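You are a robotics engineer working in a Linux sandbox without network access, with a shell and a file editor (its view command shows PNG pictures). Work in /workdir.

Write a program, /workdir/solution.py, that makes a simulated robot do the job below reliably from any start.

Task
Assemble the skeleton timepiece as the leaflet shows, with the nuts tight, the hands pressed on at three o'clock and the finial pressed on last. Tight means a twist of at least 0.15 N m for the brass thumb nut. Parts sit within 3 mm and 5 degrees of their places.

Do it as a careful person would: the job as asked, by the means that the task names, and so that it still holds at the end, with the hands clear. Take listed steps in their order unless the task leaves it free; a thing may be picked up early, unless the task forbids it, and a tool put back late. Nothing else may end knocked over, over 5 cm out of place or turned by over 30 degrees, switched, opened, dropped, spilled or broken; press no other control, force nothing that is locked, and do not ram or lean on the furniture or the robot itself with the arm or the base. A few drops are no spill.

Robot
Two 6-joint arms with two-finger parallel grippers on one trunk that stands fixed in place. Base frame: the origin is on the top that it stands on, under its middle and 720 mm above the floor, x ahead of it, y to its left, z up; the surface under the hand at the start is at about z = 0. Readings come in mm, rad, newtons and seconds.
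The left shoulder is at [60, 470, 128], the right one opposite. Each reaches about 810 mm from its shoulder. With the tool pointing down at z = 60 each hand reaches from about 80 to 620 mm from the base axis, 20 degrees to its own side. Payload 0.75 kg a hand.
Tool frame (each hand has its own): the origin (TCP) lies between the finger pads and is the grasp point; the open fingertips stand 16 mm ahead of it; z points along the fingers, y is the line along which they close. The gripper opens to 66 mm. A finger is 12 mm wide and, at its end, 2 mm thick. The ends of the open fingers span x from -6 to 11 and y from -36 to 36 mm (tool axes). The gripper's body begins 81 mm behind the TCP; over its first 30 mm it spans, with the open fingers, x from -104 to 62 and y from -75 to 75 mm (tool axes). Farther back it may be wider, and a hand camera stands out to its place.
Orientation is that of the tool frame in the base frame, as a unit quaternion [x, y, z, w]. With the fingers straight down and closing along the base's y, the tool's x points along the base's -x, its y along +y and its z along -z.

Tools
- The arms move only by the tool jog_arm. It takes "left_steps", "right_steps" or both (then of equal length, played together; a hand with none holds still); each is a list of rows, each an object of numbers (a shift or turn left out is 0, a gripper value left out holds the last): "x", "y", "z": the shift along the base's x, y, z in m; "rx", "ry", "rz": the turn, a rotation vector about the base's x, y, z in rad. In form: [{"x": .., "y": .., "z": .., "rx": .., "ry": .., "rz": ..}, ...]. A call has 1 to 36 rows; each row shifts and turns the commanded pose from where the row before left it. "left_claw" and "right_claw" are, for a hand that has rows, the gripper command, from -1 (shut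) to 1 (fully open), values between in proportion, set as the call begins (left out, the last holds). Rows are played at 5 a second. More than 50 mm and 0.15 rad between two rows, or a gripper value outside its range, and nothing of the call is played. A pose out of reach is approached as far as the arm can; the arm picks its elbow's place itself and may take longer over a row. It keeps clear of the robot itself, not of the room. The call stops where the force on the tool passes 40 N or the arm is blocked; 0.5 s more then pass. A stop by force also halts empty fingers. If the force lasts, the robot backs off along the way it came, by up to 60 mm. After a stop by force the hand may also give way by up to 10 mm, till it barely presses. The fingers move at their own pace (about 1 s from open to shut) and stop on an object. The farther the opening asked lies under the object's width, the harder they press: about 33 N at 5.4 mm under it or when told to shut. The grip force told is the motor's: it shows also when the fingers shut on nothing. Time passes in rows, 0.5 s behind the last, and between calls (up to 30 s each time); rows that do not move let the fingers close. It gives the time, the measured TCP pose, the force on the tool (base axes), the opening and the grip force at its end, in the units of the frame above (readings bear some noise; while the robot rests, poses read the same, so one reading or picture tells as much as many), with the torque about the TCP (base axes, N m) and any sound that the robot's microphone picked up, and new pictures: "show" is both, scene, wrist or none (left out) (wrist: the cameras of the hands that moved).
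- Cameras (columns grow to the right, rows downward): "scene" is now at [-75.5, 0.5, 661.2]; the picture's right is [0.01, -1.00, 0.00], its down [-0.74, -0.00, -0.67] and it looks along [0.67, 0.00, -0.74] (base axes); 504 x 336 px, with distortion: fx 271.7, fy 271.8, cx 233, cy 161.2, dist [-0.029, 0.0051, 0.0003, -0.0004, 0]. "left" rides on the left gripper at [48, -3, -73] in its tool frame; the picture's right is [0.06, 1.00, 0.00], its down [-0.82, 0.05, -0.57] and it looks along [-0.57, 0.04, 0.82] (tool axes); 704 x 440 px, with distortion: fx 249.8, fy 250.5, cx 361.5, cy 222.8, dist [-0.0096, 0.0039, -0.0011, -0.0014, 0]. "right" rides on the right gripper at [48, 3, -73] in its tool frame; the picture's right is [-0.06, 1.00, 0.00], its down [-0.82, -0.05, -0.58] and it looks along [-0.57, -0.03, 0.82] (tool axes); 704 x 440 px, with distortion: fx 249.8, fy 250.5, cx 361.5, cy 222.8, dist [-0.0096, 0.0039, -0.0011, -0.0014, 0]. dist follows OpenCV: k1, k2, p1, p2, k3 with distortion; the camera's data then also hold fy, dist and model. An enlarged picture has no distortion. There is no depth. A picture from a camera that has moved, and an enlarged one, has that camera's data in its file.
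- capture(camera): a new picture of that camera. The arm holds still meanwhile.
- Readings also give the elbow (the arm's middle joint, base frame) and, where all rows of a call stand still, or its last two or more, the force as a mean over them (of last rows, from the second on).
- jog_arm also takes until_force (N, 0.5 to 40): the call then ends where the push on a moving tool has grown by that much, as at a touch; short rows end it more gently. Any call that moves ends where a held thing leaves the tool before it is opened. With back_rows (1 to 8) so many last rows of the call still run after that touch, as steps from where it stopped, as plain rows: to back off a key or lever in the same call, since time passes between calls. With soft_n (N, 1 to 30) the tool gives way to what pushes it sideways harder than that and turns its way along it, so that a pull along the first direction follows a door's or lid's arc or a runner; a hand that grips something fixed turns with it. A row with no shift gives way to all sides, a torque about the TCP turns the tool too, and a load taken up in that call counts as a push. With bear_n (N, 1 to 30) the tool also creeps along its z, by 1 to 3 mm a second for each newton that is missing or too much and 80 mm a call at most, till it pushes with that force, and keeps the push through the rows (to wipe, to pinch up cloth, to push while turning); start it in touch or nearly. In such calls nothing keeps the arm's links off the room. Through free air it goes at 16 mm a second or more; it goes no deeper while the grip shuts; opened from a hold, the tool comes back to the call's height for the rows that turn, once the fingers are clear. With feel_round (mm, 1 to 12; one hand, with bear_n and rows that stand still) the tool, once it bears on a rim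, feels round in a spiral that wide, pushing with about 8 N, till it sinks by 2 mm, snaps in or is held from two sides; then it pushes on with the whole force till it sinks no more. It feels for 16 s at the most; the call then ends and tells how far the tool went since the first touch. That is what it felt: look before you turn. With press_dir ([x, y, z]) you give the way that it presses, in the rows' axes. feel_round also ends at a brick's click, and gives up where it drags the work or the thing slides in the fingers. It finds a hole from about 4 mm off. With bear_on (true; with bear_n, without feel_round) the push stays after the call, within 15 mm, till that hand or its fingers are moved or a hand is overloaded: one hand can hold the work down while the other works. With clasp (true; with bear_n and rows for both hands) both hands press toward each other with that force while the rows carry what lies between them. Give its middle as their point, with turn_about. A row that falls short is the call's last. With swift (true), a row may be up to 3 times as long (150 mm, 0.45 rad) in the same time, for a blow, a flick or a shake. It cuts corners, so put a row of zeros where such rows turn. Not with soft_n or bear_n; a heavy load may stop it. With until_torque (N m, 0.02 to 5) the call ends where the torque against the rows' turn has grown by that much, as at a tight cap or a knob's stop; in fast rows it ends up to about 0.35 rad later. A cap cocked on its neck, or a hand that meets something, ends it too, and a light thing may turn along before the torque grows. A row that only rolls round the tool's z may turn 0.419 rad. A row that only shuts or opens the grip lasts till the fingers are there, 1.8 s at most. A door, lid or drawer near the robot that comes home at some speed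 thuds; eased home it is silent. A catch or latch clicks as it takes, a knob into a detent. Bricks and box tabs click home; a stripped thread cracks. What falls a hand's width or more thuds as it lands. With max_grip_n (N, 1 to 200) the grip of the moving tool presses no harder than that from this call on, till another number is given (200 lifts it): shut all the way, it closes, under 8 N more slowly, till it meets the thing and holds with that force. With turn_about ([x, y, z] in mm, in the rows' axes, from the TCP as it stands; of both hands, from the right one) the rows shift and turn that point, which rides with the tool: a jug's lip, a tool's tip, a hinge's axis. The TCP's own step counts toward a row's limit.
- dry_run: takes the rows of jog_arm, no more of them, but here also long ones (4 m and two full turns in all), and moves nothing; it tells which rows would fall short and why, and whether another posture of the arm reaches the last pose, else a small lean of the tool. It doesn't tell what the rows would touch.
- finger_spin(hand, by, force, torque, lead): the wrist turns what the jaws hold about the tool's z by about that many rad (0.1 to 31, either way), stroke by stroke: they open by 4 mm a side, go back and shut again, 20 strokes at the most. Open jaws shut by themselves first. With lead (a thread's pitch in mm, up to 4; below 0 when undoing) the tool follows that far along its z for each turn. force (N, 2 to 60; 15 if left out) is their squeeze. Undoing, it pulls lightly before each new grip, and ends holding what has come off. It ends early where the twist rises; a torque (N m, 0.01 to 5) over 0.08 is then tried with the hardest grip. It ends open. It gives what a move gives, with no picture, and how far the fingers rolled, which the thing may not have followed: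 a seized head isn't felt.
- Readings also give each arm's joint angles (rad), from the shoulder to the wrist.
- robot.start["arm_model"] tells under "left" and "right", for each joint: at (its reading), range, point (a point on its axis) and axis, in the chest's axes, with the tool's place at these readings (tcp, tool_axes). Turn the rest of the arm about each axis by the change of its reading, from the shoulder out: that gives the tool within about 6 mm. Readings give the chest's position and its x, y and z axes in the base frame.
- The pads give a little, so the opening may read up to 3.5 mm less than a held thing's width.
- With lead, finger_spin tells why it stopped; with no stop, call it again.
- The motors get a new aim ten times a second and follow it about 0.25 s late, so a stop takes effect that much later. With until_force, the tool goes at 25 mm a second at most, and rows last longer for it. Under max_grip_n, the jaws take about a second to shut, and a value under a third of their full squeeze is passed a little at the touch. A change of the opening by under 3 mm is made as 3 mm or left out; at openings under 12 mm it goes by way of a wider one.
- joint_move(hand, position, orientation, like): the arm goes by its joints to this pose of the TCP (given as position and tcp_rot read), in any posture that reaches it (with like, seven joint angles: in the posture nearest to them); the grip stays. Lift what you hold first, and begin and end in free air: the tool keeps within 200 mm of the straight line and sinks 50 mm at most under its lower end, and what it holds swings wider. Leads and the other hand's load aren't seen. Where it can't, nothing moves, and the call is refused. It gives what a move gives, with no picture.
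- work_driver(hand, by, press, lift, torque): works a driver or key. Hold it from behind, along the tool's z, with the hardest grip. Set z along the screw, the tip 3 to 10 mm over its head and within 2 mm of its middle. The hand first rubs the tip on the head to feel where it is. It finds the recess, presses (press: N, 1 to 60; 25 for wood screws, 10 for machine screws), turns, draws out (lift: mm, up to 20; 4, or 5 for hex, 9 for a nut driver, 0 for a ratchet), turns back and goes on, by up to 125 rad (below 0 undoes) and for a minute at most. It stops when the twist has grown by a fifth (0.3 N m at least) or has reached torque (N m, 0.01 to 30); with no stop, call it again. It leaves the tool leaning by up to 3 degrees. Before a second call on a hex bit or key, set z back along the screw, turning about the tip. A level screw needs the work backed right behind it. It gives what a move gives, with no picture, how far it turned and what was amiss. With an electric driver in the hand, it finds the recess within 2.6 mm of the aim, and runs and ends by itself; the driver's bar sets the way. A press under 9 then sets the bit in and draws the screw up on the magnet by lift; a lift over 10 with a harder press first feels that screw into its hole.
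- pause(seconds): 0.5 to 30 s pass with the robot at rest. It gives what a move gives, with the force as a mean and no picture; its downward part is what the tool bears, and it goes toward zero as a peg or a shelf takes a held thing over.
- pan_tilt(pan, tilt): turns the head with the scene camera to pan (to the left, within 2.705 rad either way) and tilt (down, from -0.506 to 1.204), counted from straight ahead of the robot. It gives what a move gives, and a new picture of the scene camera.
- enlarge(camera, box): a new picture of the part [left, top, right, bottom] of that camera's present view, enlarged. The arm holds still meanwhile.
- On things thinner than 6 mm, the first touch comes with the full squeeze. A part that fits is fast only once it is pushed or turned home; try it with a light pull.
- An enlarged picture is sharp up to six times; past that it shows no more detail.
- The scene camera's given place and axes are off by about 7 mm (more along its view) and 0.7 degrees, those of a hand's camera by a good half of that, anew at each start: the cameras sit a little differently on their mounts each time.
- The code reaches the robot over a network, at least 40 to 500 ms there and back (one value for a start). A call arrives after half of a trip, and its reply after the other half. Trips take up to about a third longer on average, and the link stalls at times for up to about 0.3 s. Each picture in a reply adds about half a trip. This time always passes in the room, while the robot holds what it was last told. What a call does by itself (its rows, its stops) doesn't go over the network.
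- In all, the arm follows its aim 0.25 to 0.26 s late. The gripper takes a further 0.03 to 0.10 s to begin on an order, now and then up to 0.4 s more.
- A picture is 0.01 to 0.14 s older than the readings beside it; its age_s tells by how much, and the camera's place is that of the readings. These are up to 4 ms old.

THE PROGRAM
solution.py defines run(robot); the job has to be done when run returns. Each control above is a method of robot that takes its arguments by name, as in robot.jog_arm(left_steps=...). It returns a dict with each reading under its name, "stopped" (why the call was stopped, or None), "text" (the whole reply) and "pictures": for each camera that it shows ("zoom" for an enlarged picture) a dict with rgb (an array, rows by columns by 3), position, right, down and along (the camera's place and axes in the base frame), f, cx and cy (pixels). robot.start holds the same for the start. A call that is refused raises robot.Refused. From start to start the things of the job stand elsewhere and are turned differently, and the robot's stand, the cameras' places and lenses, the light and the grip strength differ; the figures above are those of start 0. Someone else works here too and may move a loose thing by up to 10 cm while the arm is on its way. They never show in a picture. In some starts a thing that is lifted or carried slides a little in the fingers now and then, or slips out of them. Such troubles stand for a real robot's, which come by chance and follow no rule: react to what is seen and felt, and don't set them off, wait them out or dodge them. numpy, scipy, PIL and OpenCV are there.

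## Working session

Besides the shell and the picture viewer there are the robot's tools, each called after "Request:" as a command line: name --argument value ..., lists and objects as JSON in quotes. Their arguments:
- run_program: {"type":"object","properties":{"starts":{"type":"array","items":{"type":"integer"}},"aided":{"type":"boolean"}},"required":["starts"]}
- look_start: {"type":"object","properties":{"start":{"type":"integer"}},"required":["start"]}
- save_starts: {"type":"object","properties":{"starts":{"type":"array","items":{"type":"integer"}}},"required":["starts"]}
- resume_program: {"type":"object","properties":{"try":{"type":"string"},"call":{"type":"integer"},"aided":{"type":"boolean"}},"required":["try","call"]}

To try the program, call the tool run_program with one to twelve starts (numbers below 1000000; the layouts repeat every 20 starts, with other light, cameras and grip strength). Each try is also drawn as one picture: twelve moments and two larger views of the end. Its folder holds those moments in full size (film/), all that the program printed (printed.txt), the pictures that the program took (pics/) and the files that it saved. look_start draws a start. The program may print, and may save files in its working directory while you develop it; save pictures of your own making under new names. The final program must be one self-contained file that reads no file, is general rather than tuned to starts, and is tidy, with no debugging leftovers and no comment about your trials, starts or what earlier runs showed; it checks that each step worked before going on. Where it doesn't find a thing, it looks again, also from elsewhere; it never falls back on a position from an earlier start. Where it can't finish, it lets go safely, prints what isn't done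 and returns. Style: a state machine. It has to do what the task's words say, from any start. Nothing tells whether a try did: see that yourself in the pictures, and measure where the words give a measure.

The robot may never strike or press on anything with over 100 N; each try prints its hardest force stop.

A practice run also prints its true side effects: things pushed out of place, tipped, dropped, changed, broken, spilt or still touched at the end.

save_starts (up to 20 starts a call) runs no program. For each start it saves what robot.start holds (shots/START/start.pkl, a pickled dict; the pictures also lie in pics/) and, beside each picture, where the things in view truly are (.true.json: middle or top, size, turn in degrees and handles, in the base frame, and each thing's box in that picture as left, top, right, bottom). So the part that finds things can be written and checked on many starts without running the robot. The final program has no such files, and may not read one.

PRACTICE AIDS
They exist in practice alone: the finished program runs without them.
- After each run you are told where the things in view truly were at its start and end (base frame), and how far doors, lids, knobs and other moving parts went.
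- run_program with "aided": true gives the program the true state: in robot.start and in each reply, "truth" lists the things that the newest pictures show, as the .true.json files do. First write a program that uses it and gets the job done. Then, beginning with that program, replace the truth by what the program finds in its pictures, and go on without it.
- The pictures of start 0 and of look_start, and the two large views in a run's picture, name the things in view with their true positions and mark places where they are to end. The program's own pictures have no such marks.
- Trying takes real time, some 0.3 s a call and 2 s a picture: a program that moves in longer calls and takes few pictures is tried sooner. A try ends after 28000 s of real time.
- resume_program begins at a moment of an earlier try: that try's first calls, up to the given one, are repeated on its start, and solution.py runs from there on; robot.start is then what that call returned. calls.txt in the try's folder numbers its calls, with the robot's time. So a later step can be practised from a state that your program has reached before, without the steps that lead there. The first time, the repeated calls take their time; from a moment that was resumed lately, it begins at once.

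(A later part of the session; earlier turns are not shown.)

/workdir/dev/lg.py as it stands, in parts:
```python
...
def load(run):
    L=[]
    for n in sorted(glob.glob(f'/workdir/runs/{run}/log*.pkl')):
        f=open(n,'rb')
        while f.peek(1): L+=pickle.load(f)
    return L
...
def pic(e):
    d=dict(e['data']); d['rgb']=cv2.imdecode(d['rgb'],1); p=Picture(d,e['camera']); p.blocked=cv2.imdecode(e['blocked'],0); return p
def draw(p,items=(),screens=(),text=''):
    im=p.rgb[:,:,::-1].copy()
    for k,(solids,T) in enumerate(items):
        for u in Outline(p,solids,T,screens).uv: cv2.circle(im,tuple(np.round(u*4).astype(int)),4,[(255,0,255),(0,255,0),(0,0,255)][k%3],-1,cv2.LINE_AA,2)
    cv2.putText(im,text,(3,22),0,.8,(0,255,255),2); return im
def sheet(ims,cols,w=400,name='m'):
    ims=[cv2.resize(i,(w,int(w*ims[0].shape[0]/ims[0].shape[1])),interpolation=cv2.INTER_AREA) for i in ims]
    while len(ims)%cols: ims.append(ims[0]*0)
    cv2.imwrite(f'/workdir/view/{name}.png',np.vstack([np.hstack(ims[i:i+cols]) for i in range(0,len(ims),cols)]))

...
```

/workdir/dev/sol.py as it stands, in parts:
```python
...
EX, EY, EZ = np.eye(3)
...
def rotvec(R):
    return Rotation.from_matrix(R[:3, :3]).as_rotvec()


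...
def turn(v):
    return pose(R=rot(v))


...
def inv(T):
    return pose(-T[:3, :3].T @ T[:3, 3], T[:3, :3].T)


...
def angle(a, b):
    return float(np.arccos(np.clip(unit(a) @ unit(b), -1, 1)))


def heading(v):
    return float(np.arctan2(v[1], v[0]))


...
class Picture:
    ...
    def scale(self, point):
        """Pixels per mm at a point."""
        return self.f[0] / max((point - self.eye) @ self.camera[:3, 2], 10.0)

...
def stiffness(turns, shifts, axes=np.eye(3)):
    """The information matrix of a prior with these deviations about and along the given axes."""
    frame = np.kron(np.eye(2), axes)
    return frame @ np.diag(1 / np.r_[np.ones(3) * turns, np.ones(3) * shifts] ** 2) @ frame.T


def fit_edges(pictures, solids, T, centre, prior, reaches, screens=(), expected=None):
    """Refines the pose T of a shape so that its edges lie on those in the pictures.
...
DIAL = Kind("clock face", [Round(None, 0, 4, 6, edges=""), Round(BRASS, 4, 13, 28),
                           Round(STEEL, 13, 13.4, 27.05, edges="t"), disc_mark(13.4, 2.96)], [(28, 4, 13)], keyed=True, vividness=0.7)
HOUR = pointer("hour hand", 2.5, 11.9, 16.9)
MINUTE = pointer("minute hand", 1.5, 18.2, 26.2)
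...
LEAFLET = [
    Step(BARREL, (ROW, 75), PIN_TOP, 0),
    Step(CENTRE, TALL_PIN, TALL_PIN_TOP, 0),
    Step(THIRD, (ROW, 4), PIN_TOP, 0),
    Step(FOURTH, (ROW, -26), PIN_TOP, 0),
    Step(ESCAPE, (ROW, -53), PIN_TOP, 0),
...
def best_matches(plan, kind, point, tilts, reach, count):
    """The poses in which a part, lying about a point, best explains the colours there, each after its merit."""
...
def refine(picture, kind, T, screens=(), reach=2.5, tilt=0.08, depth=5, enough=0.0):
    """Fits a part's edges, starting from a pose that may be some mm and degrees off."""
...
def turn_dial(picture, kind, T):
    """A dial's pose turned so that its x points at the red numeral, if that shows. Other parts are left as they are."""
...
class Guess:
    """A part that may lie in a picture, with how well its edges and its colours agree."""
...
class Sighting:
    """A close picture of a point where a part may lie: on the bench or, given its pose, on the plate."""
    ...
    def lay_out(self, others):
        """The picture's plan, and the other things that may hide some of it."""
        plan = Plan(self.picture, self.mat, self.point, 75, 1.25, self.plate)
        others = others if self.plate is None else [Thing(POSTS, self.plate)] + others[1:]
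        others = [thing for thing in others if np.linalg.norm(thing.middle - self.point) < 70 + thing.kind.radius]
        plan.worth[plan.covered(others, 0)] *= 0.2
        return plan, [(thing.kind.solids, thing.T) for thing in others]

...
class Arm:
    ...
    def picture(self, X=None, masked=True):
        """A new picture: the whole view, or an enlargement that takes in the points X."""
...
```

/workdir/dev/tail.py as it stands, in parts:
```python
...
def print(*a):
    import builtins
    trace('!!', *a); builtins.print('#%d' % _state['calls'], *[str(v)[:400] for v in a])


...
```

```bash
cd /workdir; awk '/== hour/{f=1} f' runs/047_start130/trace.txt | grep -v "reach" | cut -c1-150 | tail -70; tail -22 runs/047_start130/snaps.txt | tr '\n' ';'
```

```text
#1109 == hour hand right relay cost 4.56 pitch 0 h 9.00 from [461.2 -380.6 15. ] 0 to [300. -10. 10.] 0
#1112 find 0.77 [460.6 -381.7 10.6] [-0.6 -1. 0.6] 0.06
#1114 find 0.79 [460.9 -381.9 11.2] [0.3 -0.2 0.5] 0.12
#1121 shut 11.20 12.40 [-1. 0.3 -0.1] [0.8 0.9 0.2]
#1132 == hour hand right relay cost 5.17 pitch 10 h 9.00 from [425.8 -179.5 15. ] 0 to [250. 10. 10.] 0
#1135 find 0.84 [424.7 -180.7 10.3] [-1.2 -1.2 0.2] 0.19
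#1137 find 0.88 [424.6 -181. 10.3] [-0. -0.3 0.1] 0.30
#1142 shut 10.50 12.40 [-0.9 0.4 -0.7] [-1.1 -0.1 0.2]
#1144 held 0.89 pad [1.4 0.1 -0.1] turn [-0.3 0.3 -1.3] opening 10.50
#1153 == hour hand left final cost 7.80 pitch -10 h 9.00 from [300. -10. 15.] 0 to [401.6 40.1 99. ] 0
#1157 find 0.71 [300.3 -12.9 8.9] [0.3 -2.9 -1.1] 0.21
#1158 == hour hand left final cost 7.89 pitch -10 h 9.00 from [250. 10. 15.] 0 to [401.6 40.1 99. ] 0
#1158 !! aim lost [-0. -0.1 0.1 -0. -0.1 0. ]
#1162 find 0.86 [244.6 7.6 9.1] [-5.4 -2.4 -0.9] 0.37
#1164 find 0.82 [244.7 7.2 9.4] [0.1 -0.5 0.3] 0.81
#1169 shut 10.60 12.40 [0.2 -1.1 0.3] [0. -1. 0.1]
#1171 held 0.67 pad [1. 0.1 -0.1] turn [0.5 0.2 0.5] opening 10.60
#1174 held 0.85 pad [-0.3 -0.1 0.7] turn [0.2 -0.3 -0.3] opening 10.60
#1174 plate 0.91 206 [-3.2 0.7 -1.6] [0.2 -0.6 -0.2]
#1174 offset [2.9 -2. 22. ] tilt [-0.4 -0.1 0.5] [12.1 -12.1 2.3]
#1176 offset [-0.2 -0.1 8.1] tilt [0.2 -0.2 -0.3] [11.1 -12.7 1.8]
#1178 offset [-0.4 -0. -8.5] tilt [-1.1 0.3 -0.7] [-1.9 2.1 1.8]
#1180 offset [0.5 -0.3 -18.5] tilt [-0.3 -0. -0.2] [11. -11.3 1.2]
#1181 check 0.84 [0.5 0.6 8.8] [-0.6 -0.1 -0.3] []
#1183 offset [0. -0.2 -24.5] tilt [-0.2 -0.1 -0.1] [10.2 -12.3 1. ]
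#1184 check 0.83 [0.2 -0.1 2.7] [-0.2 -0. -0.1] []
#1185 push 0 sunk 2.11 load -1.02 [8.8 -10.1 3. ] []
#1186 push 1 sunk 2.13 load 2.20 [-3.7 3. 0.8] []
#1187 push 2 sunk 2.27 load 5.24 [-4.2 3.2 3.7] []
#1188 push 3 sunk 2.40 load 6.74 [-2.9 1.7 5.8] []
#1189 sound ['heard: snap'] {'heard': 'snap'}
#1189 push 4 sunk 3.34 load 9.06 [5.8 -9.2 12.3] []
#1193 check 0.84 [-0. 0.2 -0.6] [0.1 -1. -0.1] []
#1265 hunch minute hand [301.4 -10.1 10. ] 35.10 0.75 0.51 []
#1291 hunch minute hand [301.5 -10.6 11.8] 24.08 0.72 0.80 []
#1558 !! not done: minute hand, finial
#1558 !! calls 1558 robot time 2273.50 wall 7366 cpu 597
719 align 12;738 screw 12;836 choose 13;857 choose 13;917 choose 13;929 align 13;950 screw 13;1069 choose 14;1083 align 14;1109 choose 15;1132 choose 15;1153 choose 15;1158 choose 15;1171 align 15;1178 press 15;1194 choose 16;1251 choose 16;1315 choose 16;1378 choose 16;1438 choose 16;1496 choose 16;1553 choose 16;
```

```bash
cd /workdir/dev; cat > t49.py <<'EOF'
from lg import *
for run in sys.argv[1:]:
    out=[]; snaps=[l.split() for l in open('/workdir/runs/%s/snaps.txt'%run)]
    for e in load(run):
        st=[s for s in snaps if int(s[0])<e['call']]
        if not st or int(st[-1][2])<14 or e['tag'] not in('see_seated','sight'): continue
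        M=dict(e.get('marks',[]))
        if 'plate' not in M or int(st[-1][2])==14 and e['tag']=='sight': continue
        P=M['plate']; p=pic(e); T=P@LEAFLET[14].seat
        f=refine(p,DIAL,T,(),2,0.01,1); U=turn_dial(p,DIAL,f.T@turn(EZ*0.001))
        out.append('%d/%s%s:%.1f'%(e['call'],st[-1][2],st[-1][1][:2],np.degrees(rotvec(inv(T)@U)[2])))
    print(run,' '.join(out))
EOF
python t49.py 047_start124 047_start133 047_start121
```

```text
047_start124 1011/14al:0.1 1030/15al:0.1 1032/15al:0.1 1034/15al:0.1 1036/15al:0.6 1038/15al:0.1 1040/15al:0.1 1042/15al:0.1 1044/15pr:0.1 1045/15pr:0.1 1047/15pr:0.1 1048/15pr:0.6 1050/15pr:0.6 1055/15pr:0.1 1165/16al:0.6 1167/16al:0.1 1169/16al:0.1 1171/16al:0.1 1173/16al:0.1 1175/16al:0.1 1177/16al:0.1 1179/16al:0.1 1181/16pr:0.1 1182/16pr:0.1 1184/16pr:0.1 1185/16pr:0.1 1187/16pr:0.6 1192/16pr:0.1 1208/17al:0.6 1210/17al:0.1 1212/17al:0.1 1214/17al:0.1 1216/17al:0.1 1218/17al:0.1 1220/17al:0.1 1222/17al:0.1 1224/17al:0.1 1226/17pr:0.1 1235/17pr:0.1 1237/17pr:0.1 1241/17pr:-1.4
047_start133 1115/14al:-0.4 1150/15al:-0.4 1152/15al:-0.4 1154/15al:-0.4 1156/15al:-0.4 1158/15al:-0.4 1160/15al:-0.4 1162/15al:-0.4 1164/15al:-0.4 1166/15pr:-0.4 1167/15pr:-0.4 1169/15pr:-0.4 1170/15pr:-0.4 1172/15pr:-0.4 1175/15pr:-0.4 1178/15pr:0.1 1181/15pr:0.1 1184/15pr:0.1 1193/15pr:0.1 1211/16al:0.1 1213/16al:0.1 1215/16al:0.1 1217/16al:0.1 1219/16al:0.1 1221/16al:0.1 1223/16al:0.1 1225/16al:0.1 1227/16pr:0.1 1228/16pr:0.1 1230/16pr:0.1 1231/16pr:0.1 1233/16pr:0.1 1236/16pr:0.1 1240/16pr:0.1 1241/16pr:0.1 1243/16pr:0.1 1244/16pr:0.1 1246/16pr:0.1 1247/16pr:0.1 1251/16pr:0.1 1264/17al:-0.4 1266/17al:0.1 1268/17al:-0.4 1270/17al:0.1 1272/17al:0.1 1274/17al:0.1 1276/17al:-0.4 1278/17pr:0.1 1280/17pr:0.1 1283/17pr:0.1 1291/17pr:-0.9 1296/17pr:41.6
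047_start121 1030/14al:0.6 1045/15al:0.6 1047/15al:0.6 1049/15al:0.6 1051/15al:0.6 1053/15al:0.6 1055/15al:0.6 1057/15al:0.6 1059/15pr:-0.4 1060/15pr:0.1 1062/15pr:-2.4 1063/15pr:-2.4 1072/15pr:0.6 1085/16al:0.1 1087/16al:0.6 1089/16al:0.6 1091/16al:0.6 1093/16al:0.6 1095/16al:0.6 1097/16al:0.6 1099/16al:0.6 1101/16pr:0.6 1102/16pr:0.6 1104/16pr:0.6 1105/16pr:0.6 1112/16pr:0.6 1161/17al:0.6 1163/17al:-5.4 1165/17al:-1.9 1167/17al:0.6 1169/17al:-16.9 1171/17al:0.6 1173/17al:-16.4 1175/17al:-18.9 1177/17al:-17.4 1179/17al:-18.0 1181/17al:0.6 1183/17pr:0.6 1187/17pr:-29.4
```

```bash
cd /workdir/dev; cat > t50.py <<'EOF'
from lg import *
L=load('047_start130'); ims=[]
for e in L:
    if e['tag']=='close_look' and e['call']<200 and np.hypot(*(e['X'].mean(0)[:2]-[461,-380]))<40: ims.append(draw(pic(e),text='%d close'%e['call']))
    if e['call'] in (1112,1114,1123,1157,1162): ims.append(draw(pic(e),[((HOUR).solids,T) for n,T in e.get('marks',[])],text=str(e['call'])))
sheet(ims,3,520)
EOF
python t50.py; grep -n "missing\|hunch" ../runs/047_start130/trace.txt | head
```

```text
3:#129 hunch brass pillar [175.9 138.9 8.7] 89.42 0.86 0.74 []
4:#132 hunch clock face [392.9 -249.9 17.3] 8.13 0.81 0.77 []
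5:#139 missing ['minute hand'] 18
406:#866 hunch brass thumb nut [294.8 162.3 21.4] 89.68 0.76 0.40 []
407:#873 hunch brass thumb nut [289.1 -55.8 21.6] 87.34 0.65 0.19 []
560:#1265 hunch minute hand [301.4 -10.1 10. ] 35.10 0.75 0.51 []
561:#1291 hunch minute hand [301.5 -10.6 11.8] 24.08 0.72 0.80 []
```

View /workdir/view/m.png

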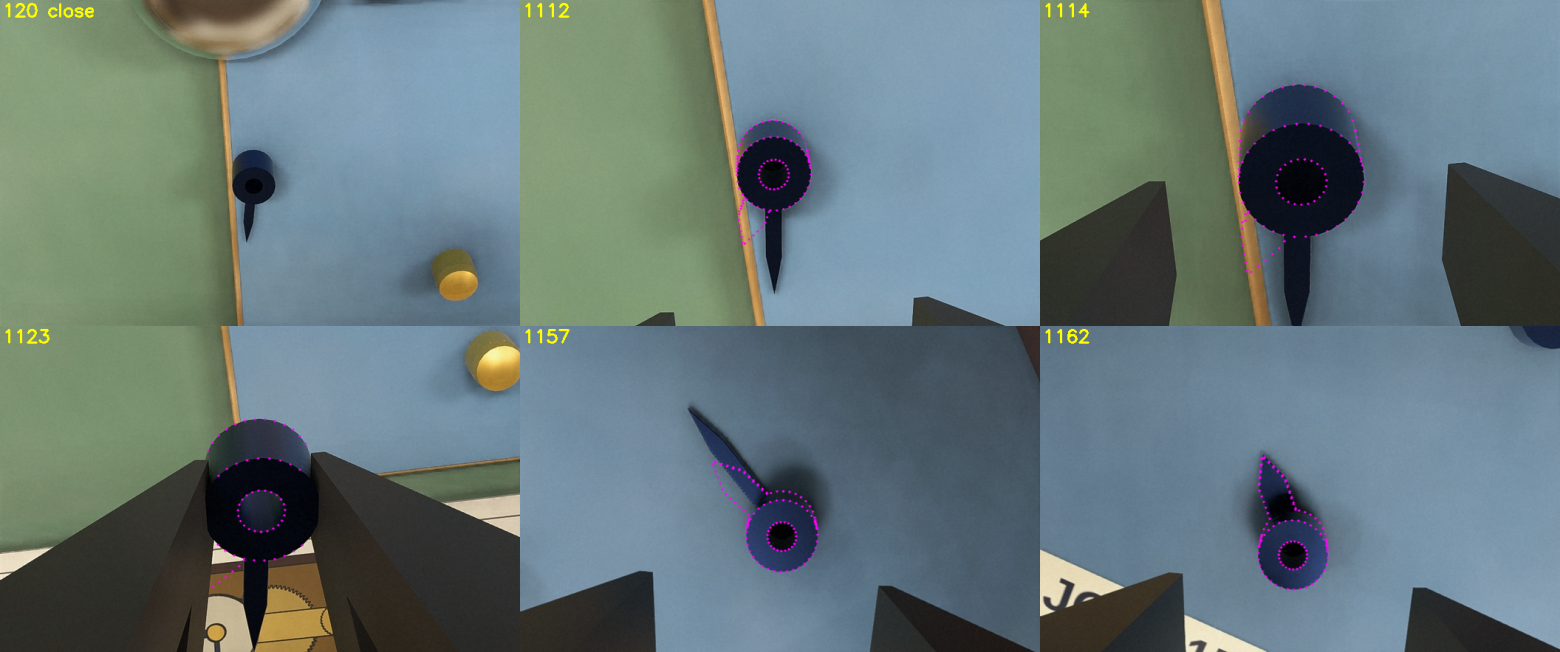

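```bash
cd /workdir/dev; cat > t51.py <<'EOF'
from lg import *
def round_bore(picture, kind, T, screens):
    prior, reach = stiffness([0.02, 0.02, 0.1], 1, T[:3, :3]), 2 + 0.5 * picture.scale(T[:3,3])
    return max((fit_edges([picture], kind.solids, T @ turn(EZ * yaw), kind.centre, prior, (reach, 3, 2), screens)
                 for yaw in np.arange(0, 2 * np.pi, 0.1)), key=lambda other: (other.support - 0.3) * other.count)
if __name__=='__main__':
  L=load('047_start130'); e=[e for e in L if e['call']==120][0]; p=pic(e); si=Sighting(p,e['mat'],e['X'].mean(0)); plan,scr=si.lay_out([])
  for k in HOUR,MINUTE:
    for area,T in best_matches(plan,k,si.point,[0],25,1):
        g=Guess(plan,k,T,scr,0); print(k.name,area,T[:3,3],np.degrees(heading(T[:3,0])),'->',g.trust,g.merit,g.T[:3,3],np.degrees(heading(g.T[:3,0])))
  t=time.time()
  for run in sorted(glob.glob('/workdir/runs/04[567]_start*')):
    run=os.path.basename(run); out=[]; last=-9
    for e in load(run):
        if e['tag']!='find_part': continue
        for n,T in e.get('marks',[]):
            if n in('hour hand','minute hand') and T[2,3]<40:
                first=e['call']-last>2; last=e['call']
                if not first: continue
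                p=pic(e); h,m=(round_bore(p,k,T,()) for k in (HOUR,MINUTE))
                own=h if n[0]=='h' else m; d=np.degrees(angle(own.T[:3,0],T[:3,0]))
                out.append('%s%d:%.2f/%.2f%s'%(n[0],e['call'],h.support,m.support,'(%.0f)'%d if d>4 else '')+'*'*int((h.support>m.support)!=(n[0]=='h')))
    print(run,' '.join(out),flush=True)
EOF
time python t51.py
```

```text
hour hand 120.80693359375 [ 463.87 -381.08    6.61] -30.00000000000003 -> 0.8956008065867875 60.1999261525473 [ 461.21 -380.64   10.  ] -28.240535149486792
minute hand 144.5981640625 [ 463.87 -381.08    6.61] -45.000000000000014 -> 0.6585416304830853 11.286986495063818 [ 461.21 -380.64   10.01] -40.29004680406066
045_start44 h1109:0.81/0.58 m1182:0.76/0.80 m1201:0.70/0.85
045_start54 h1158:0.86/0.57 m1198:0.76/0.85 m1222:0.74/0.80
045_start55 h1097:0.85/0.56 h1118:0.81/0.59 m1162:0.77/0.87 m1185:0.78/0.86
045_start58 h1200:0.86/0.60 m1251:0.69/0.90
045_start59 h1073:0.87/0.57 m1126:0.73/0.89
045_start72 h1129:0.86/0.69 h1153:0.88/0.57 m1190:0.74/0.85 m1210:0.75/0.88
045_start73 h1235:0.80/0.64 m1276:0.74/0.89
045_start77 h1087:0.84/0.55 h1108:0.82/0.55 m1161:0.74/0.87 m1184:0.72/0.67*
046_start105 h1051:0.85/0.62 m1121:0.70/0.83 m1143:0.73/0.89
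046_start107 h1054:0.85/0.56 h1074:0.81/0.51 m1116:0.72/0.91
046_start108 h1272:0.87/0.58 h1292:0.84/0.54 m1368:0.74/0.85 m1391:0.76/0.87
046_start109 h1003:0.81/0.54 m1039:0.70/0.88
046_start111 h1067:0.82/0.57 h1087:0.84/0.54 m1144:0.70/0.76 m1163:0.76/0.87
046_start112 h1111:0.84/0.60 h1140:0.86/0.56 m1210:0.75/0.84 m1229:0.73/0.84
046_start117 h1095:0.81/0.50 h1119:0.84/0.58 m1164:0.77/0.83 m1230:0.72/0.81 m1252:0.72/0.81
046_start118 
047_start121 h1034:0.82/0.56 m1076:0.67/0.87
047_start124 h1015:0.82/0.53 m1105:0.72/0.79 m1118:0.72/0.77 m1131:0.75/0.83 m1153:0.65/0.81
047_start130 h1112:0.77/0.71(17) h1135:0.84/0.65 h1157:0.73/0.70 h1162:0.84/0.56
047_start132 h1211:0.85/0.58 h1237:0.84/0.56 m1288:0.77/0.86 m1313:0.72/0.84
047_start133 h1119:0.81/0.56 h1139:0.81/0.52 m1198:0.66/0.86
047_start135 h1100:0.82/0.54 h1121:0.83/0.53 m1155:0.71/0.83 m1176:0.73/0.88
047_start136 h1070:0.79/0.56 h1090:0.88/0.60 m1129:0.65/0.81 m1149:0.75/0.87
047_start138 h988:0.88/0.60 m1021:0.68/0.90
real	0m39.497s
user	0m38.315s
sys	0m0.923s
```

```bash
cd /workdir; ls; wc -l src/*.py; diff -rq src /tmp/src_047; ls runs | tail -20
```

```text
dev
pics
runs
shots
solution.py
src
start0
view
    95 src/a_geometry.py
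   165 src/b_shapes.py
   197 src/c_picture.py
   169 src/d_parts.py
   309 src/e_search.py
   364 src/f_arm.py
    87 src/g_plate.py
   124 src/h_scene.py
   155 src/i_grasp.py
   228 src/j_scout.py
   468 src/k_handle.py
   113 src/l_fasten.py
   223 src/z_job.py
  2697 total
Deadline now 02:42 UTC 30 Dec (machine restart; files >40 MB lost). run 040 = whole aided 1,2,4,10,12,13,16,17
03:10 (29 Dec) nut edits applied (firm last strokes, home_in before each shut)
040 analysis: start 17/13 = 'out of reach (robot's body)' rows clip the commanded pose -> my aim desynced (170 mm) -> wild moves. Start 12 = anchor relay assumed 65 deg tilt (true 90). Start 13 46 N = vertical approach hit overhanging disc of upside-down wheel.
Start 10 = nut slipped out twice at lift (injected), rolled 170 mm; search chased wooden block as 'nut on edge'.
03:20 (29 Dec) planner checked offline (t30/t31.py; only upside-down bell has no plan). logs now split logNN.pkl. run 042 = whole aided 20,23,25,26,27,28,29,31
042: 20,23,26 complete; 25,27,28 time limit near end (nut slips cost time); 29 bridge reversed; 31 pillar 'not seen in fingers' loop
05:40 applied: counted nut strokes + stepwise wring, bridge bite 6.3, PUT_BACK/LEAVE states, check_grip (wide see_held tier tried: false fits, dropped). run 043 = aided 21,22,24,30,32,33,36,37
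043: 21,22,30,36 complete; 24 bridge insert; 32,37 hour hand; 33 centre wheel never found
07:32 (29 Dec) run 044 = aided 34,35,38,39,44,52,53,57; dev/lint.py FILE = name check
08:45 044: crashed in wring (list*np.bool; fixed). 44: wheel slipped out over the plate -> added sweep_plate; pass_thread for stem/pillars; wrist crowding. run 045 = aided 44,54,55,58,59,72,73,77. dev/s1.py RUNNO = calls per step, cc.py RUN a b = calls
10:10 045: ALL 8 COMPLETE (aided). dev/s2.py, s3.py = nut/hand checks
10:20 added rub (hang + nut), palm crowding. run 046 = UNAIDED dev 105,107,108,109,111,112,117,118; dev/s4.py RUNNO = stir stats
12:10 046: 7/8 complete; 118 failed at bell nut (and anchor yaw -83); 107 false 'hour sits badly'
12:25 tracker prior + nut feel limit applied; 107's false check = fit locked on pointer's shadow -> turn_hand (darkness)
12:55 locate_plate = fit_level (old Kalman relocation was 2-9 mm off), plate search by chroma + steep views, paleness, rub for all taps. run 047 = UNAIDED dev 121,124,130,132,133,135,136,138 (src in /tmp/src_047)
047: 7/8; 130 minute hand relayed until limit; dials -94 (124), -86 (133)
045_start59
045_start72
045_start73
045_start77
046_start105
046_start107
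046_start108
046_start109
046_start111
046_start112
046_start117
046_start118
047_start121
047_start124
047_start130
047_start132
047_start133
047_start135
047_start136
047_start138
```

```bash
cd /workdir; cat src/e_search.py
```

```text
# ----------------------------------------------------------- finding things

def ramp(x, zero, one):
    return np.clip((x - zero) / (one - zero), 0, 1)


def grown(mask, radius):
    return cv2.distanceTransform((mask == 0).astype(np.uint8), cv2.DIST_L2, 5) <= radius


def bulky(mask, density):
    """The parts of a mask that are far larger than any part of the timepiece."""
    return grown(~grown(~mask, 38 * density), 40 * density) & mask


def mat_colour(picture):
    """The colour of the blue mat in a picture, or None if too little of it shows."""
    rgb = picture.rgb[::4, ::4].reshape(-1, 3).astype(float)
    blue = (rgb[:, 2] > 1.2 * rgb[:, 0]) & (rgb[:, 2] > 0.97 * rgb[:, 1]) & (rgb[:, 1] > 55)
    return np.median(rgb[blue], axis=0) if blue.mean() > 0.04 else None


class Plan:
    """A picture laid out on a level round a point, each cell rated as brass, steel, dark or ground.

    The ground is the table and the mat or, given the plate's pose, its sheet. That is of a deep, dull yellow,
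    which brass on it may mirror.
    """

    def __init__(self, picture, mat, centre, half, density, plate=None):
        self.picture, self.level, self.density = picture, centre[2], density
        self.floors = (TABLE, MAT) if plate is None else (PLATE_LEVEL, PLATE_LEVEL)
        self.origin = centre[:2] - half
        x, y = np.meshgrid(*[np.arange(low, high, 1 / density) for low, high in zip(self.origin, centre[:2] + half)])
        self.points = np.dstack([x, y, np.full(x.shape, self.level)]).astype(np.float32)
        uv = picture.project(self.points)
        self.seen = picture.shows(uv, 0)
        blur = max(0.5 * picture.f[0] / (picture.eye[2] - self.level) / density, 0.5)
        rgb = picture.sample(cv2.GaussianBlur(picture.rgb.astype(np.float32), (0, 0), blur), uv)
        r, g, b = np.moveaxis(np.log((rgb + 6) / np.float32(mat + 6)), 2, 0)
        glaring = ramp(rgb[..., :2].min(2), 225, 245) * ramp(rgb[..., :2].min(2) - rgb[..., 2], 30, 60)
        red, yellow = np.maximum(ramp(r - g, 0.06, 0.18), glaring), np.maximum(ramp(r - b, 0.78, 1.05), glaring)
        dark = ramp(r, -0.8, -1.15) * (1 - red * yellow)
        share = np.dstack([red * yellow, red * (1 - yellow) * (1 - dark), dark, (1 - red) * (1 - dark)])
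        bare = 0
        if plate is not None:
            sheet = ~grown(~self.covered([Thing(SHEET, plate)], 0), 3 * density)
            bare = ramp(g - b - np.percentile((g - b)[sheet], 75), -0.17, -0.08)
            share += bare[..., None] * (np.float32([0, 0, 0, 1]) - share)
            self.seen &= sheet
        self.ground = share[..., GROUND] * self.seen
        self.blue = (self.ground > 0.7) & (b - g > -0.25)
        self.worth = share - 0.4 * share[..., GROUND:] - np.float32([0.3, 0.1, 0.3, 0.35])
        self.worth[..., BRASS] += 0.65 * bare
        self.worth *= self.seen[..., None]

    def cells(self, X):
        eye = self.picture.eye
        X = eye + (X - eye) * ((self.level - eye[2]) / np.minimum(X[:, 2:] - eye[2], -20))
        return (X[:, :2] - self.origin) * self.density

    def stamp(self, kind, T):
        """A painting of a part at pose T with ground round it, and the cell where its corner lies.

        The anchor's tube mirrors the mat when it stands upright, so it is left out then.
        """
        eye, border = apply(inv(T), self.picture.eye), int(np.ceil((1.5 + 0.08 * kind.radius) * self.density))
        cells = self.cells(apply(T, kind.corners))
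        corner = np.floor(cells.min(0)).astype(int) - border
        image = np.zeros(tuple((np.ceil(cells.max(0)).astype(int) - corner + border + 1)[::-1]) + (4,), np.float32)

        def outline(X):
            return cv2.convexHull(np.round((self.cells(apply(T, X)) - corner) * 8).astype(np.int32))

        painted = kind.painted[2:] if kind is ANCHOR and T[2, 2] > 0.9 else kind.painted
        for solid, corners in sorted(painted, key=lambda item: -abs(eye[2] - (item[0].z0 + item[0].z1) / 2)):
            outlines = [outline(corners)]
            if solid.bore:
                outlines.append(outline(ring(solid.bore, solid.z1 if eye[2] > solid.z0 else solid.z0, 16)))
            cv2.fillPoly(image, outlines, tuple(np.eye(4)[solid.colour]), shift=3)
            if 0 < solid.bore < 5:
                cv2.fillConvexPoly(image, outlines[1], (0, 0.3, 0.7, 0), shift=3)
        body = image.sum(2)
        image[..., GROUND] = cv2.dilate(body, np.ones((2 * border + 1,) * 2, np.uint8)) - body
        return image, corner

    def match(self, kind, T, reach):
        """Slides a part's painting by up to `reach` mm; gives the area that it explains (mm2) and its pose."""
        stamp, corner = self.stamp(kind, T)
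        n = int(np.ceil(reach * self.density))
        shift = np.float32([[1, 0, n - corner[0]], [0, 1, n - corner[1]]])
        window = cv2.warpAffine(self.worth, shift, (stamp.shape[1] + 2 * n, stamp.shape[0] + 2 * n), flags=cv2.INTER_NEAREST)
        _, best, _, place = cv2.minMaxLoc(cv2.matchTemplate(window, stamp, cv2.TM_CCORR))
        height = self.picture.eye[2]
        nearness = (height - apply(T, kind.centre)[2]) / (height - self.level)
        return best / self.density ** 2, pose(np.r_[(np.array(place) - n) / self.density * nearness, 0]) @ T

    def most(self, kind, T):
        """The area that a part's painting at pose T could explain at best."""
        return (self.stamp(kind, T)[0] @ [0.7, 0.9, 0.7, 0.25]).sum() / self.density ** 2

    def level_at(self, point):
        """The height of what lies round a point: the mat, the table, or something between."""
        near = (np.linalg.norm(self.points[..., :2] - point[:2], axis=2) < 32) & (self.ground > 0.7)
        return np.interp((self.blue[near].sum() + 1) / (near.sum() + 1), (0, 1), self.floors)

    def covered(self, things, margin=4):
        """The cells that these things cover in this view."""
        mask = np.zeros(self.seen.shape, np.uint8)
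        for thing in things:
            for corners in thing.kind.lumps:
                cv2.fillConvexPoly(mask, cv2.convexHull(np.round(self.cells(apply(thing.T, corners))).astype(np.int32)), 1)
        return grown(mask, margin * self.density)

    def strange(self):
        """How surely each cell shows something other than ground."""
        return (ramp(self.ground, 0.7, 0.3) * self.seen).astype(np.float32)

    def small(self):
        """The same, without bulky things and long straight ones."""
        strange, length = self.strange(), int(85 * self.density) | 1
        closed = cv2.morphologyEx(strange, cv2.MORPH_CLOSE, np.ones((3, 3), np.uint8))
        slight = ~bulky((closed > 0.5) | ~self.seen, self.density)
        straight = [cv2.morphologyEx(closed * slight, cv2.MORPH_OPEN, np.ones(shape, np.uint8)) for shape in ((1, length), (length, 1))]
        return np.maximum(strange - cv2.dilate(np.maximum(*straight), np.ones((3, 3), np.uint8)), 0) * slight

    def within(self, reach):
        return np.linalg.norm(self.points - self.picture.eye, axis=2) < reach

    def spots(self, things, reach):
        """Points near the middle of the view where something small and unknown stands out, and how much."""
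        small = self.small() * ~self.covered(things)
        fine, broad = (cv2.GaussianBlur(small, (0, 0), width * self.density) for width in (4, 12))
        merit = (fine + 0.5 * broad) * self.within(reach) * (fine > 0.3)
        while merit.max() > 0:
            best = np.unravel_index(merit.argmax(), merit.shape)
            yield self.points[best].astype(float), float(fine[best])
            cv2.circle(merit, (int(best[1]), int(best[0])), int(24 * self.density), 0, -1)


def postures(kind, tilts):
    """Rotations of a part, spread over these tilts."""
    spins = np.arange(0, 2 * np.pi, np.pi / 4 if np.sin(max(tilts)) > 0.01 else np.pi / 12) if kind.keyed and kind is not DIAL else [0]
    for tilt in tilts:
        if tilt <= np.pi / 2 + 0.01 or not kind.reversible:
            for way in np.linspace(0, 2 * np.pi, max(1, round((32 if len(tilts) == 1 else 16) * np.sin(tilt))), endpoint=False):
                for spin in spins:
                    yield rot(tilt * np.array([np.cos(way), np.sin(way), 0])) @ rot(EZ * spin)


def resting(kind, R, eye, point, level):
    """The pose of a part, turned by R, that touches a level and has its middle on the ray from the eye to a point."""
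    height = level - ((kind.corners - kind.centre) @ R[2]).min()
    middle = eye + (point - eye) * (height - eye[2]) / (point[2] - eye[2])
    return pose(middle - R @ kind.centre, R)


def best_matches(plan, kind, point, tilts, reach, count):
    """The poses in which a part, lying about a point, best explains the colours there, each after its merit."""
    level = plan.level_at(point)

    def attempt(R, near, reach):
        return plan.match(kind, resting(kind, R, plan.picture.eye, near, level), reach)

    matches = []
    for area, T in sorted((attempt(R, point, reach) for R in postures(kind, tilts)), key=lambda match: -match[0]):
        if len(matches) < count and all(angle(T[:3, 2], other[:3, 2]) > 0.6 for _, other in matches):
            matches.append((area, T))
    for step in (0.2, 0.1, 0.05) * (len(tilts) > 1):
        for i, (_, T) in enumerate(matches):
            turns = np.vstack([np.zeros(3), T[:3, :3].T[:2 + kind.keyed], -T[:3, :3].T[:2 + kind.keyed]]) * step
            matches[i] = max((attempt(rot(v) @ T[:3, :3], apply(T, kind.centre), 3) for v in turns), key=lambda match: match[0])
    return matches


def refine(picture, kind, T, screens=(), reach=2.5, tilt=0.08, depth=5, enough=0.0):
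    """Fits a part's edges, starting from a pose that may be some mm and degrees off."""
    middle, (x, y, z) = apply(T, kind.centre), T[:3, :3].T
    away = unit(middle - picture.eye)
    axes = [tilt * x, tilt * y] * (tilt > 0.03) + [0.09 * z] * (kind.keyed and kind is not DIAL)
    turns = [np.zeros(3)] + axes + [-v for v in axes]
    guesses = [moved(T, np.r_[v, d * away], middle) for v in turns for d in (-depth, 0, depth)]
    prior = stiffness([tilt + 0.005, tilt + 0.005, 0.1], 4, T[:3, :3])
    return seek_edges(picture, kind.solids, guesses, kind.centre, prior, reach, screens, enough=enough)


def turn_pointed(picture, kind, fit, screens):
    """A poor fit of a part with a pointer or arms is tried again all the way round its bore."""
    if kind not in POINTED or fit.support > 0.8 * kind.plainness:
        return fit
    prior, reach = stiffness([0.02, 0.02, 0.1], 1, fit.T[:3, :3]), 2 + 0.5 * picture.scale(fit.pivot)
    other = max((fit_edges([picture], kind.solids, fit.T @ turn(EZ * yaw), kind.centre, prior, (reach, 3, 2), screens)
                 for yaw in np.arange(0, 2 * np.pi, 0.1)), key=lambda other: (other.support - 0.3) * other.count)
    better = other.support > fit.support + 0.05 and other.support * other.count > 1.08 * fit.support * fit.count
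    return other if better else fit


def paleness(picture, kind, T, screens):
    """How much of a clock hand's blade is in sight at pose T but not dark, as where an outline has settled on its shadow."""
    if kind not in (HOUR, MINUTE):
        return 0
    X = np.array([[x, y, 1.0] for x in np.arange(7.5, 27, 0.5) for y in np.arange(-2, 2.1, 0.5)])
    X = apply(T, X[kind.solids[0].distance(X) < -0.3] + 0.5 * EZ)
    uv, screened = picture.project(X), np.any([hidden(solids, where, X, picture.eye, 0.8) for solids, where in screens], axis=0)
    return np.mean(ramp(picture.sample(picture.rgb[..., 0], uv[None]).astype(float), 60, 120) * (picture.shows(uv) & ~screened))


def turn_dial(picture, kind, T):
    """A dial's pose turned so that its x points at the red numeral, if that shows. Other parts are left as they are."""
    if kind is not DIAL:
        return T
    X = np.stack([ring(r, DIAL.height, 720) for r in np.arange(14, 25.1, 0.5)])
    uv = picture.project(apply(T, X))
    rgb, seen = picture.sample(picture.rgb.astype(np.float32), uv) + 10, picture.shows(uv)
    red, light = np.log(rgb[..., 0] / rgb[..., 1]), rgb[..., 0] / np.median(rgb[..., 0])
    ink = ramp(red - np.median(red), 0.2, 0.45) * seen * (light > 0.45)
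    toward = np.tensordot(ink, unit(X[..., :2]), 2)
    if np.linalg.norm(toward) < max(36, 0.7 * ink.sum()):
        return T
    strokes = cv2.morphologyEx(np.tile(light[-6:], 3), cv2.MORPH_BLACKHAT, np.ones((1, 15), np.uint8))[:, 720:1440]
    strokes = cv2.GaussianBlur(np.tile((strokes * seen[-6:]).mean(0), 3)[None].astype(np.float32), (0, 0), 1.5)[0, 720:1440]
    near = int(round(np.degrees(heading(toward)) * 2)) + np.arange(-14, 15)
    ticks = [60 * hour for hour in range(12) if hour % 3]
    return T @ turn(EZ * rad(near[strokes[(near[:, None] + ticks) % 720].sum(1).argmax()] / 2))


class Guess:
    """A part that may lie in a picture, with how well its edges and its colours agree."""

    def __init__(self, plan, kind, T, screens, tilt):
        fit = refine(plan.picture, kind, T, screens, tilt=tilt)
        for wider in (0.25, 0.15) * (tilt > 0):
            if 0.4 < fit.support / kind.plainness < 0.8:
                fit = max(fit, refine(plan.picture, kind, fit.T, screens, tilt=wider), key=lambda fit: fit.support)
        self.kind, self.T = kind, turn_dial(plan.picture, kind, fit.T)
        area = plan.match(kind, fit.T, 1)[0]
        lowest, (low, high) = apply(fit.T, kind.corners)[:, 2].min(), plan.floors
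        likeness = np.sqrt(ramp(area / plan.most(kind, fit.T) / kind.vividness, 0.4, 0.9))
        unmistakable = ramp(fit.support / kind.plainness, 0.6, 0.9) * (kind.radius > 26)
        plausible = max(likeness, unmistakable) * (low - 9 < lowest < high + 12)
        self.trust = fit.support / kind.plainness * plausible * (1 if tilt == 0 and fit.T[2, 2] > 0 else 0.85)
        self.merit = self.trust ** 6 * area
        if kind.radius < 20 or abs(fit.T[2, 2]) > 0.998:
            level = high if lowest + plan.level_at(fit.pivot) > low + high else low
            self.T = resting(kind, self.T[:3, :3], plan.picture.eye, fit.pivot, level)


class Sighting:
    """A close picture of a point where a part may lie: on the bench or, given its pose, on the plate."""

    def __init__(self, picture, mat, point, plate=None):
        self.picture, self.mat, self.point, self.plate = picture, mat, point, plate

    def lay_out(self, others):
        """The picture's plan, and the other things that may hide some of it."""
        plan = Plan(self.picture, self.mat, self.point, 75, 1.25, self.plate)
        others = others if self.plate is None else [Thing(POSTS, self.plate)] + others[1:]
        others = [thing for thing in others if np.linalg.norm(thing.middle - self.point) < 70 + thing.kind.radius]
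        plan.worth[plan.covered(others, 0)] *= 0.2
        return plan, [(thing.kind.solids, thing.T) for thing in others]

    def weigh(self, guess, others):
        """How far this picture bears out a guess made from another."""
        plan, screens = self.lay_out(others)
        return Guess(plan, guess.kind, refine(self.picture, guess.kind, guess.T, screens, 7, 0.06).T, screens, 0.05).trust

    def identify(self, kinds, others, tipped):
        """The best guess at which of these kinds of part it is, standing flat or (if `tipped`) lying anyhow."""
        plan, screens = self.lay_out(others)
        matches = []
        for kind in kinds:
            reach = min(30, 10 + kind.radius)
            ways = [([0], 1, 0)] + [([np.pi], 1, 0)] * (kind is NUT or tipped and kind is not BELL and not kind.reversible)
            if kind is BELL:
                ways.append((rad([0, 20]), 1, 0.08))
            elif tipped:
                ways += [([0], 1, 0.25), (rad([90]), 1, 0.08), (rad(np.arange(20, 161, 20)), 3, 0.08)]
            for tilts, count, leeway in ways:
                for area, T in best_matches(plan, kind, self.point, tilts, reach, count):
                    likeness = area / plan.most(kind, T) / kind.vividness
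                    if likeness > 0.5:
                        matches.append((min(likeness, 1.2) * np.sqrt(area), kind, T, leeway))
        matches.sort(key=lambda match: -match[0])
        guesses = [Guess(plan, kind, T, screens, leeway) for _, kind, T, leeway in matches[:12 if tipped else 7]]
        best = max(guesses, key=lambda guess: guess.merit, default=None)
        return best and max((guess for guess in guesses if guess.kind is best.kind), key=lambda guess: guess.trust)


def seek_bridge(picture, mat, near, reach, others):
    """Looks for the bridge in a wide picture; gives its fit or None."""
    plan, T = Plan(picture, mat, near[:3, 3], reach + 140, 0.4), near
    plan.worth[plan.covered(others)] = 0
    for reach, turns in (reach, np.arange(-1.56, 1.57, 0.06)), (8, np.arange(-0.04, 0.05, 0.01)):
        area, T = max((plan.match(BRIDGE, T @ turn(EZ * a), reach) for a in turns), key=lambda match: match[0])
    if area < 2000:
        return None
    return fit_edges([picture], BRIDGE.solids, T, BRIDGE.centre, stiffness(0.02, 8), (5, 4, 3, 2, 2))


def turn_bridge(picture, T):
    """The bridge's pose, the way round in which a close picture shows its middle hole."""
    def hole(T):
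        centres = np.array([[x, y, 0] for x in np.arange(-4, 4.1) for y in np.arange(-8, 8.1)]) + BRIDGE_MIDDLE.mouth
        inner, outer = (picture.sample(picture.tone, picture.project(apply(T, centres[:, None] + ring(r, BRIDGE.height, 12)))) for r in (2, 4.3))
        return np.sort(np.linalg.norm(inner - outer, axis=2), axis=1)[:, 3].max()

    return max(T, T @ turn(EZ * np.pi), key=hole)
```

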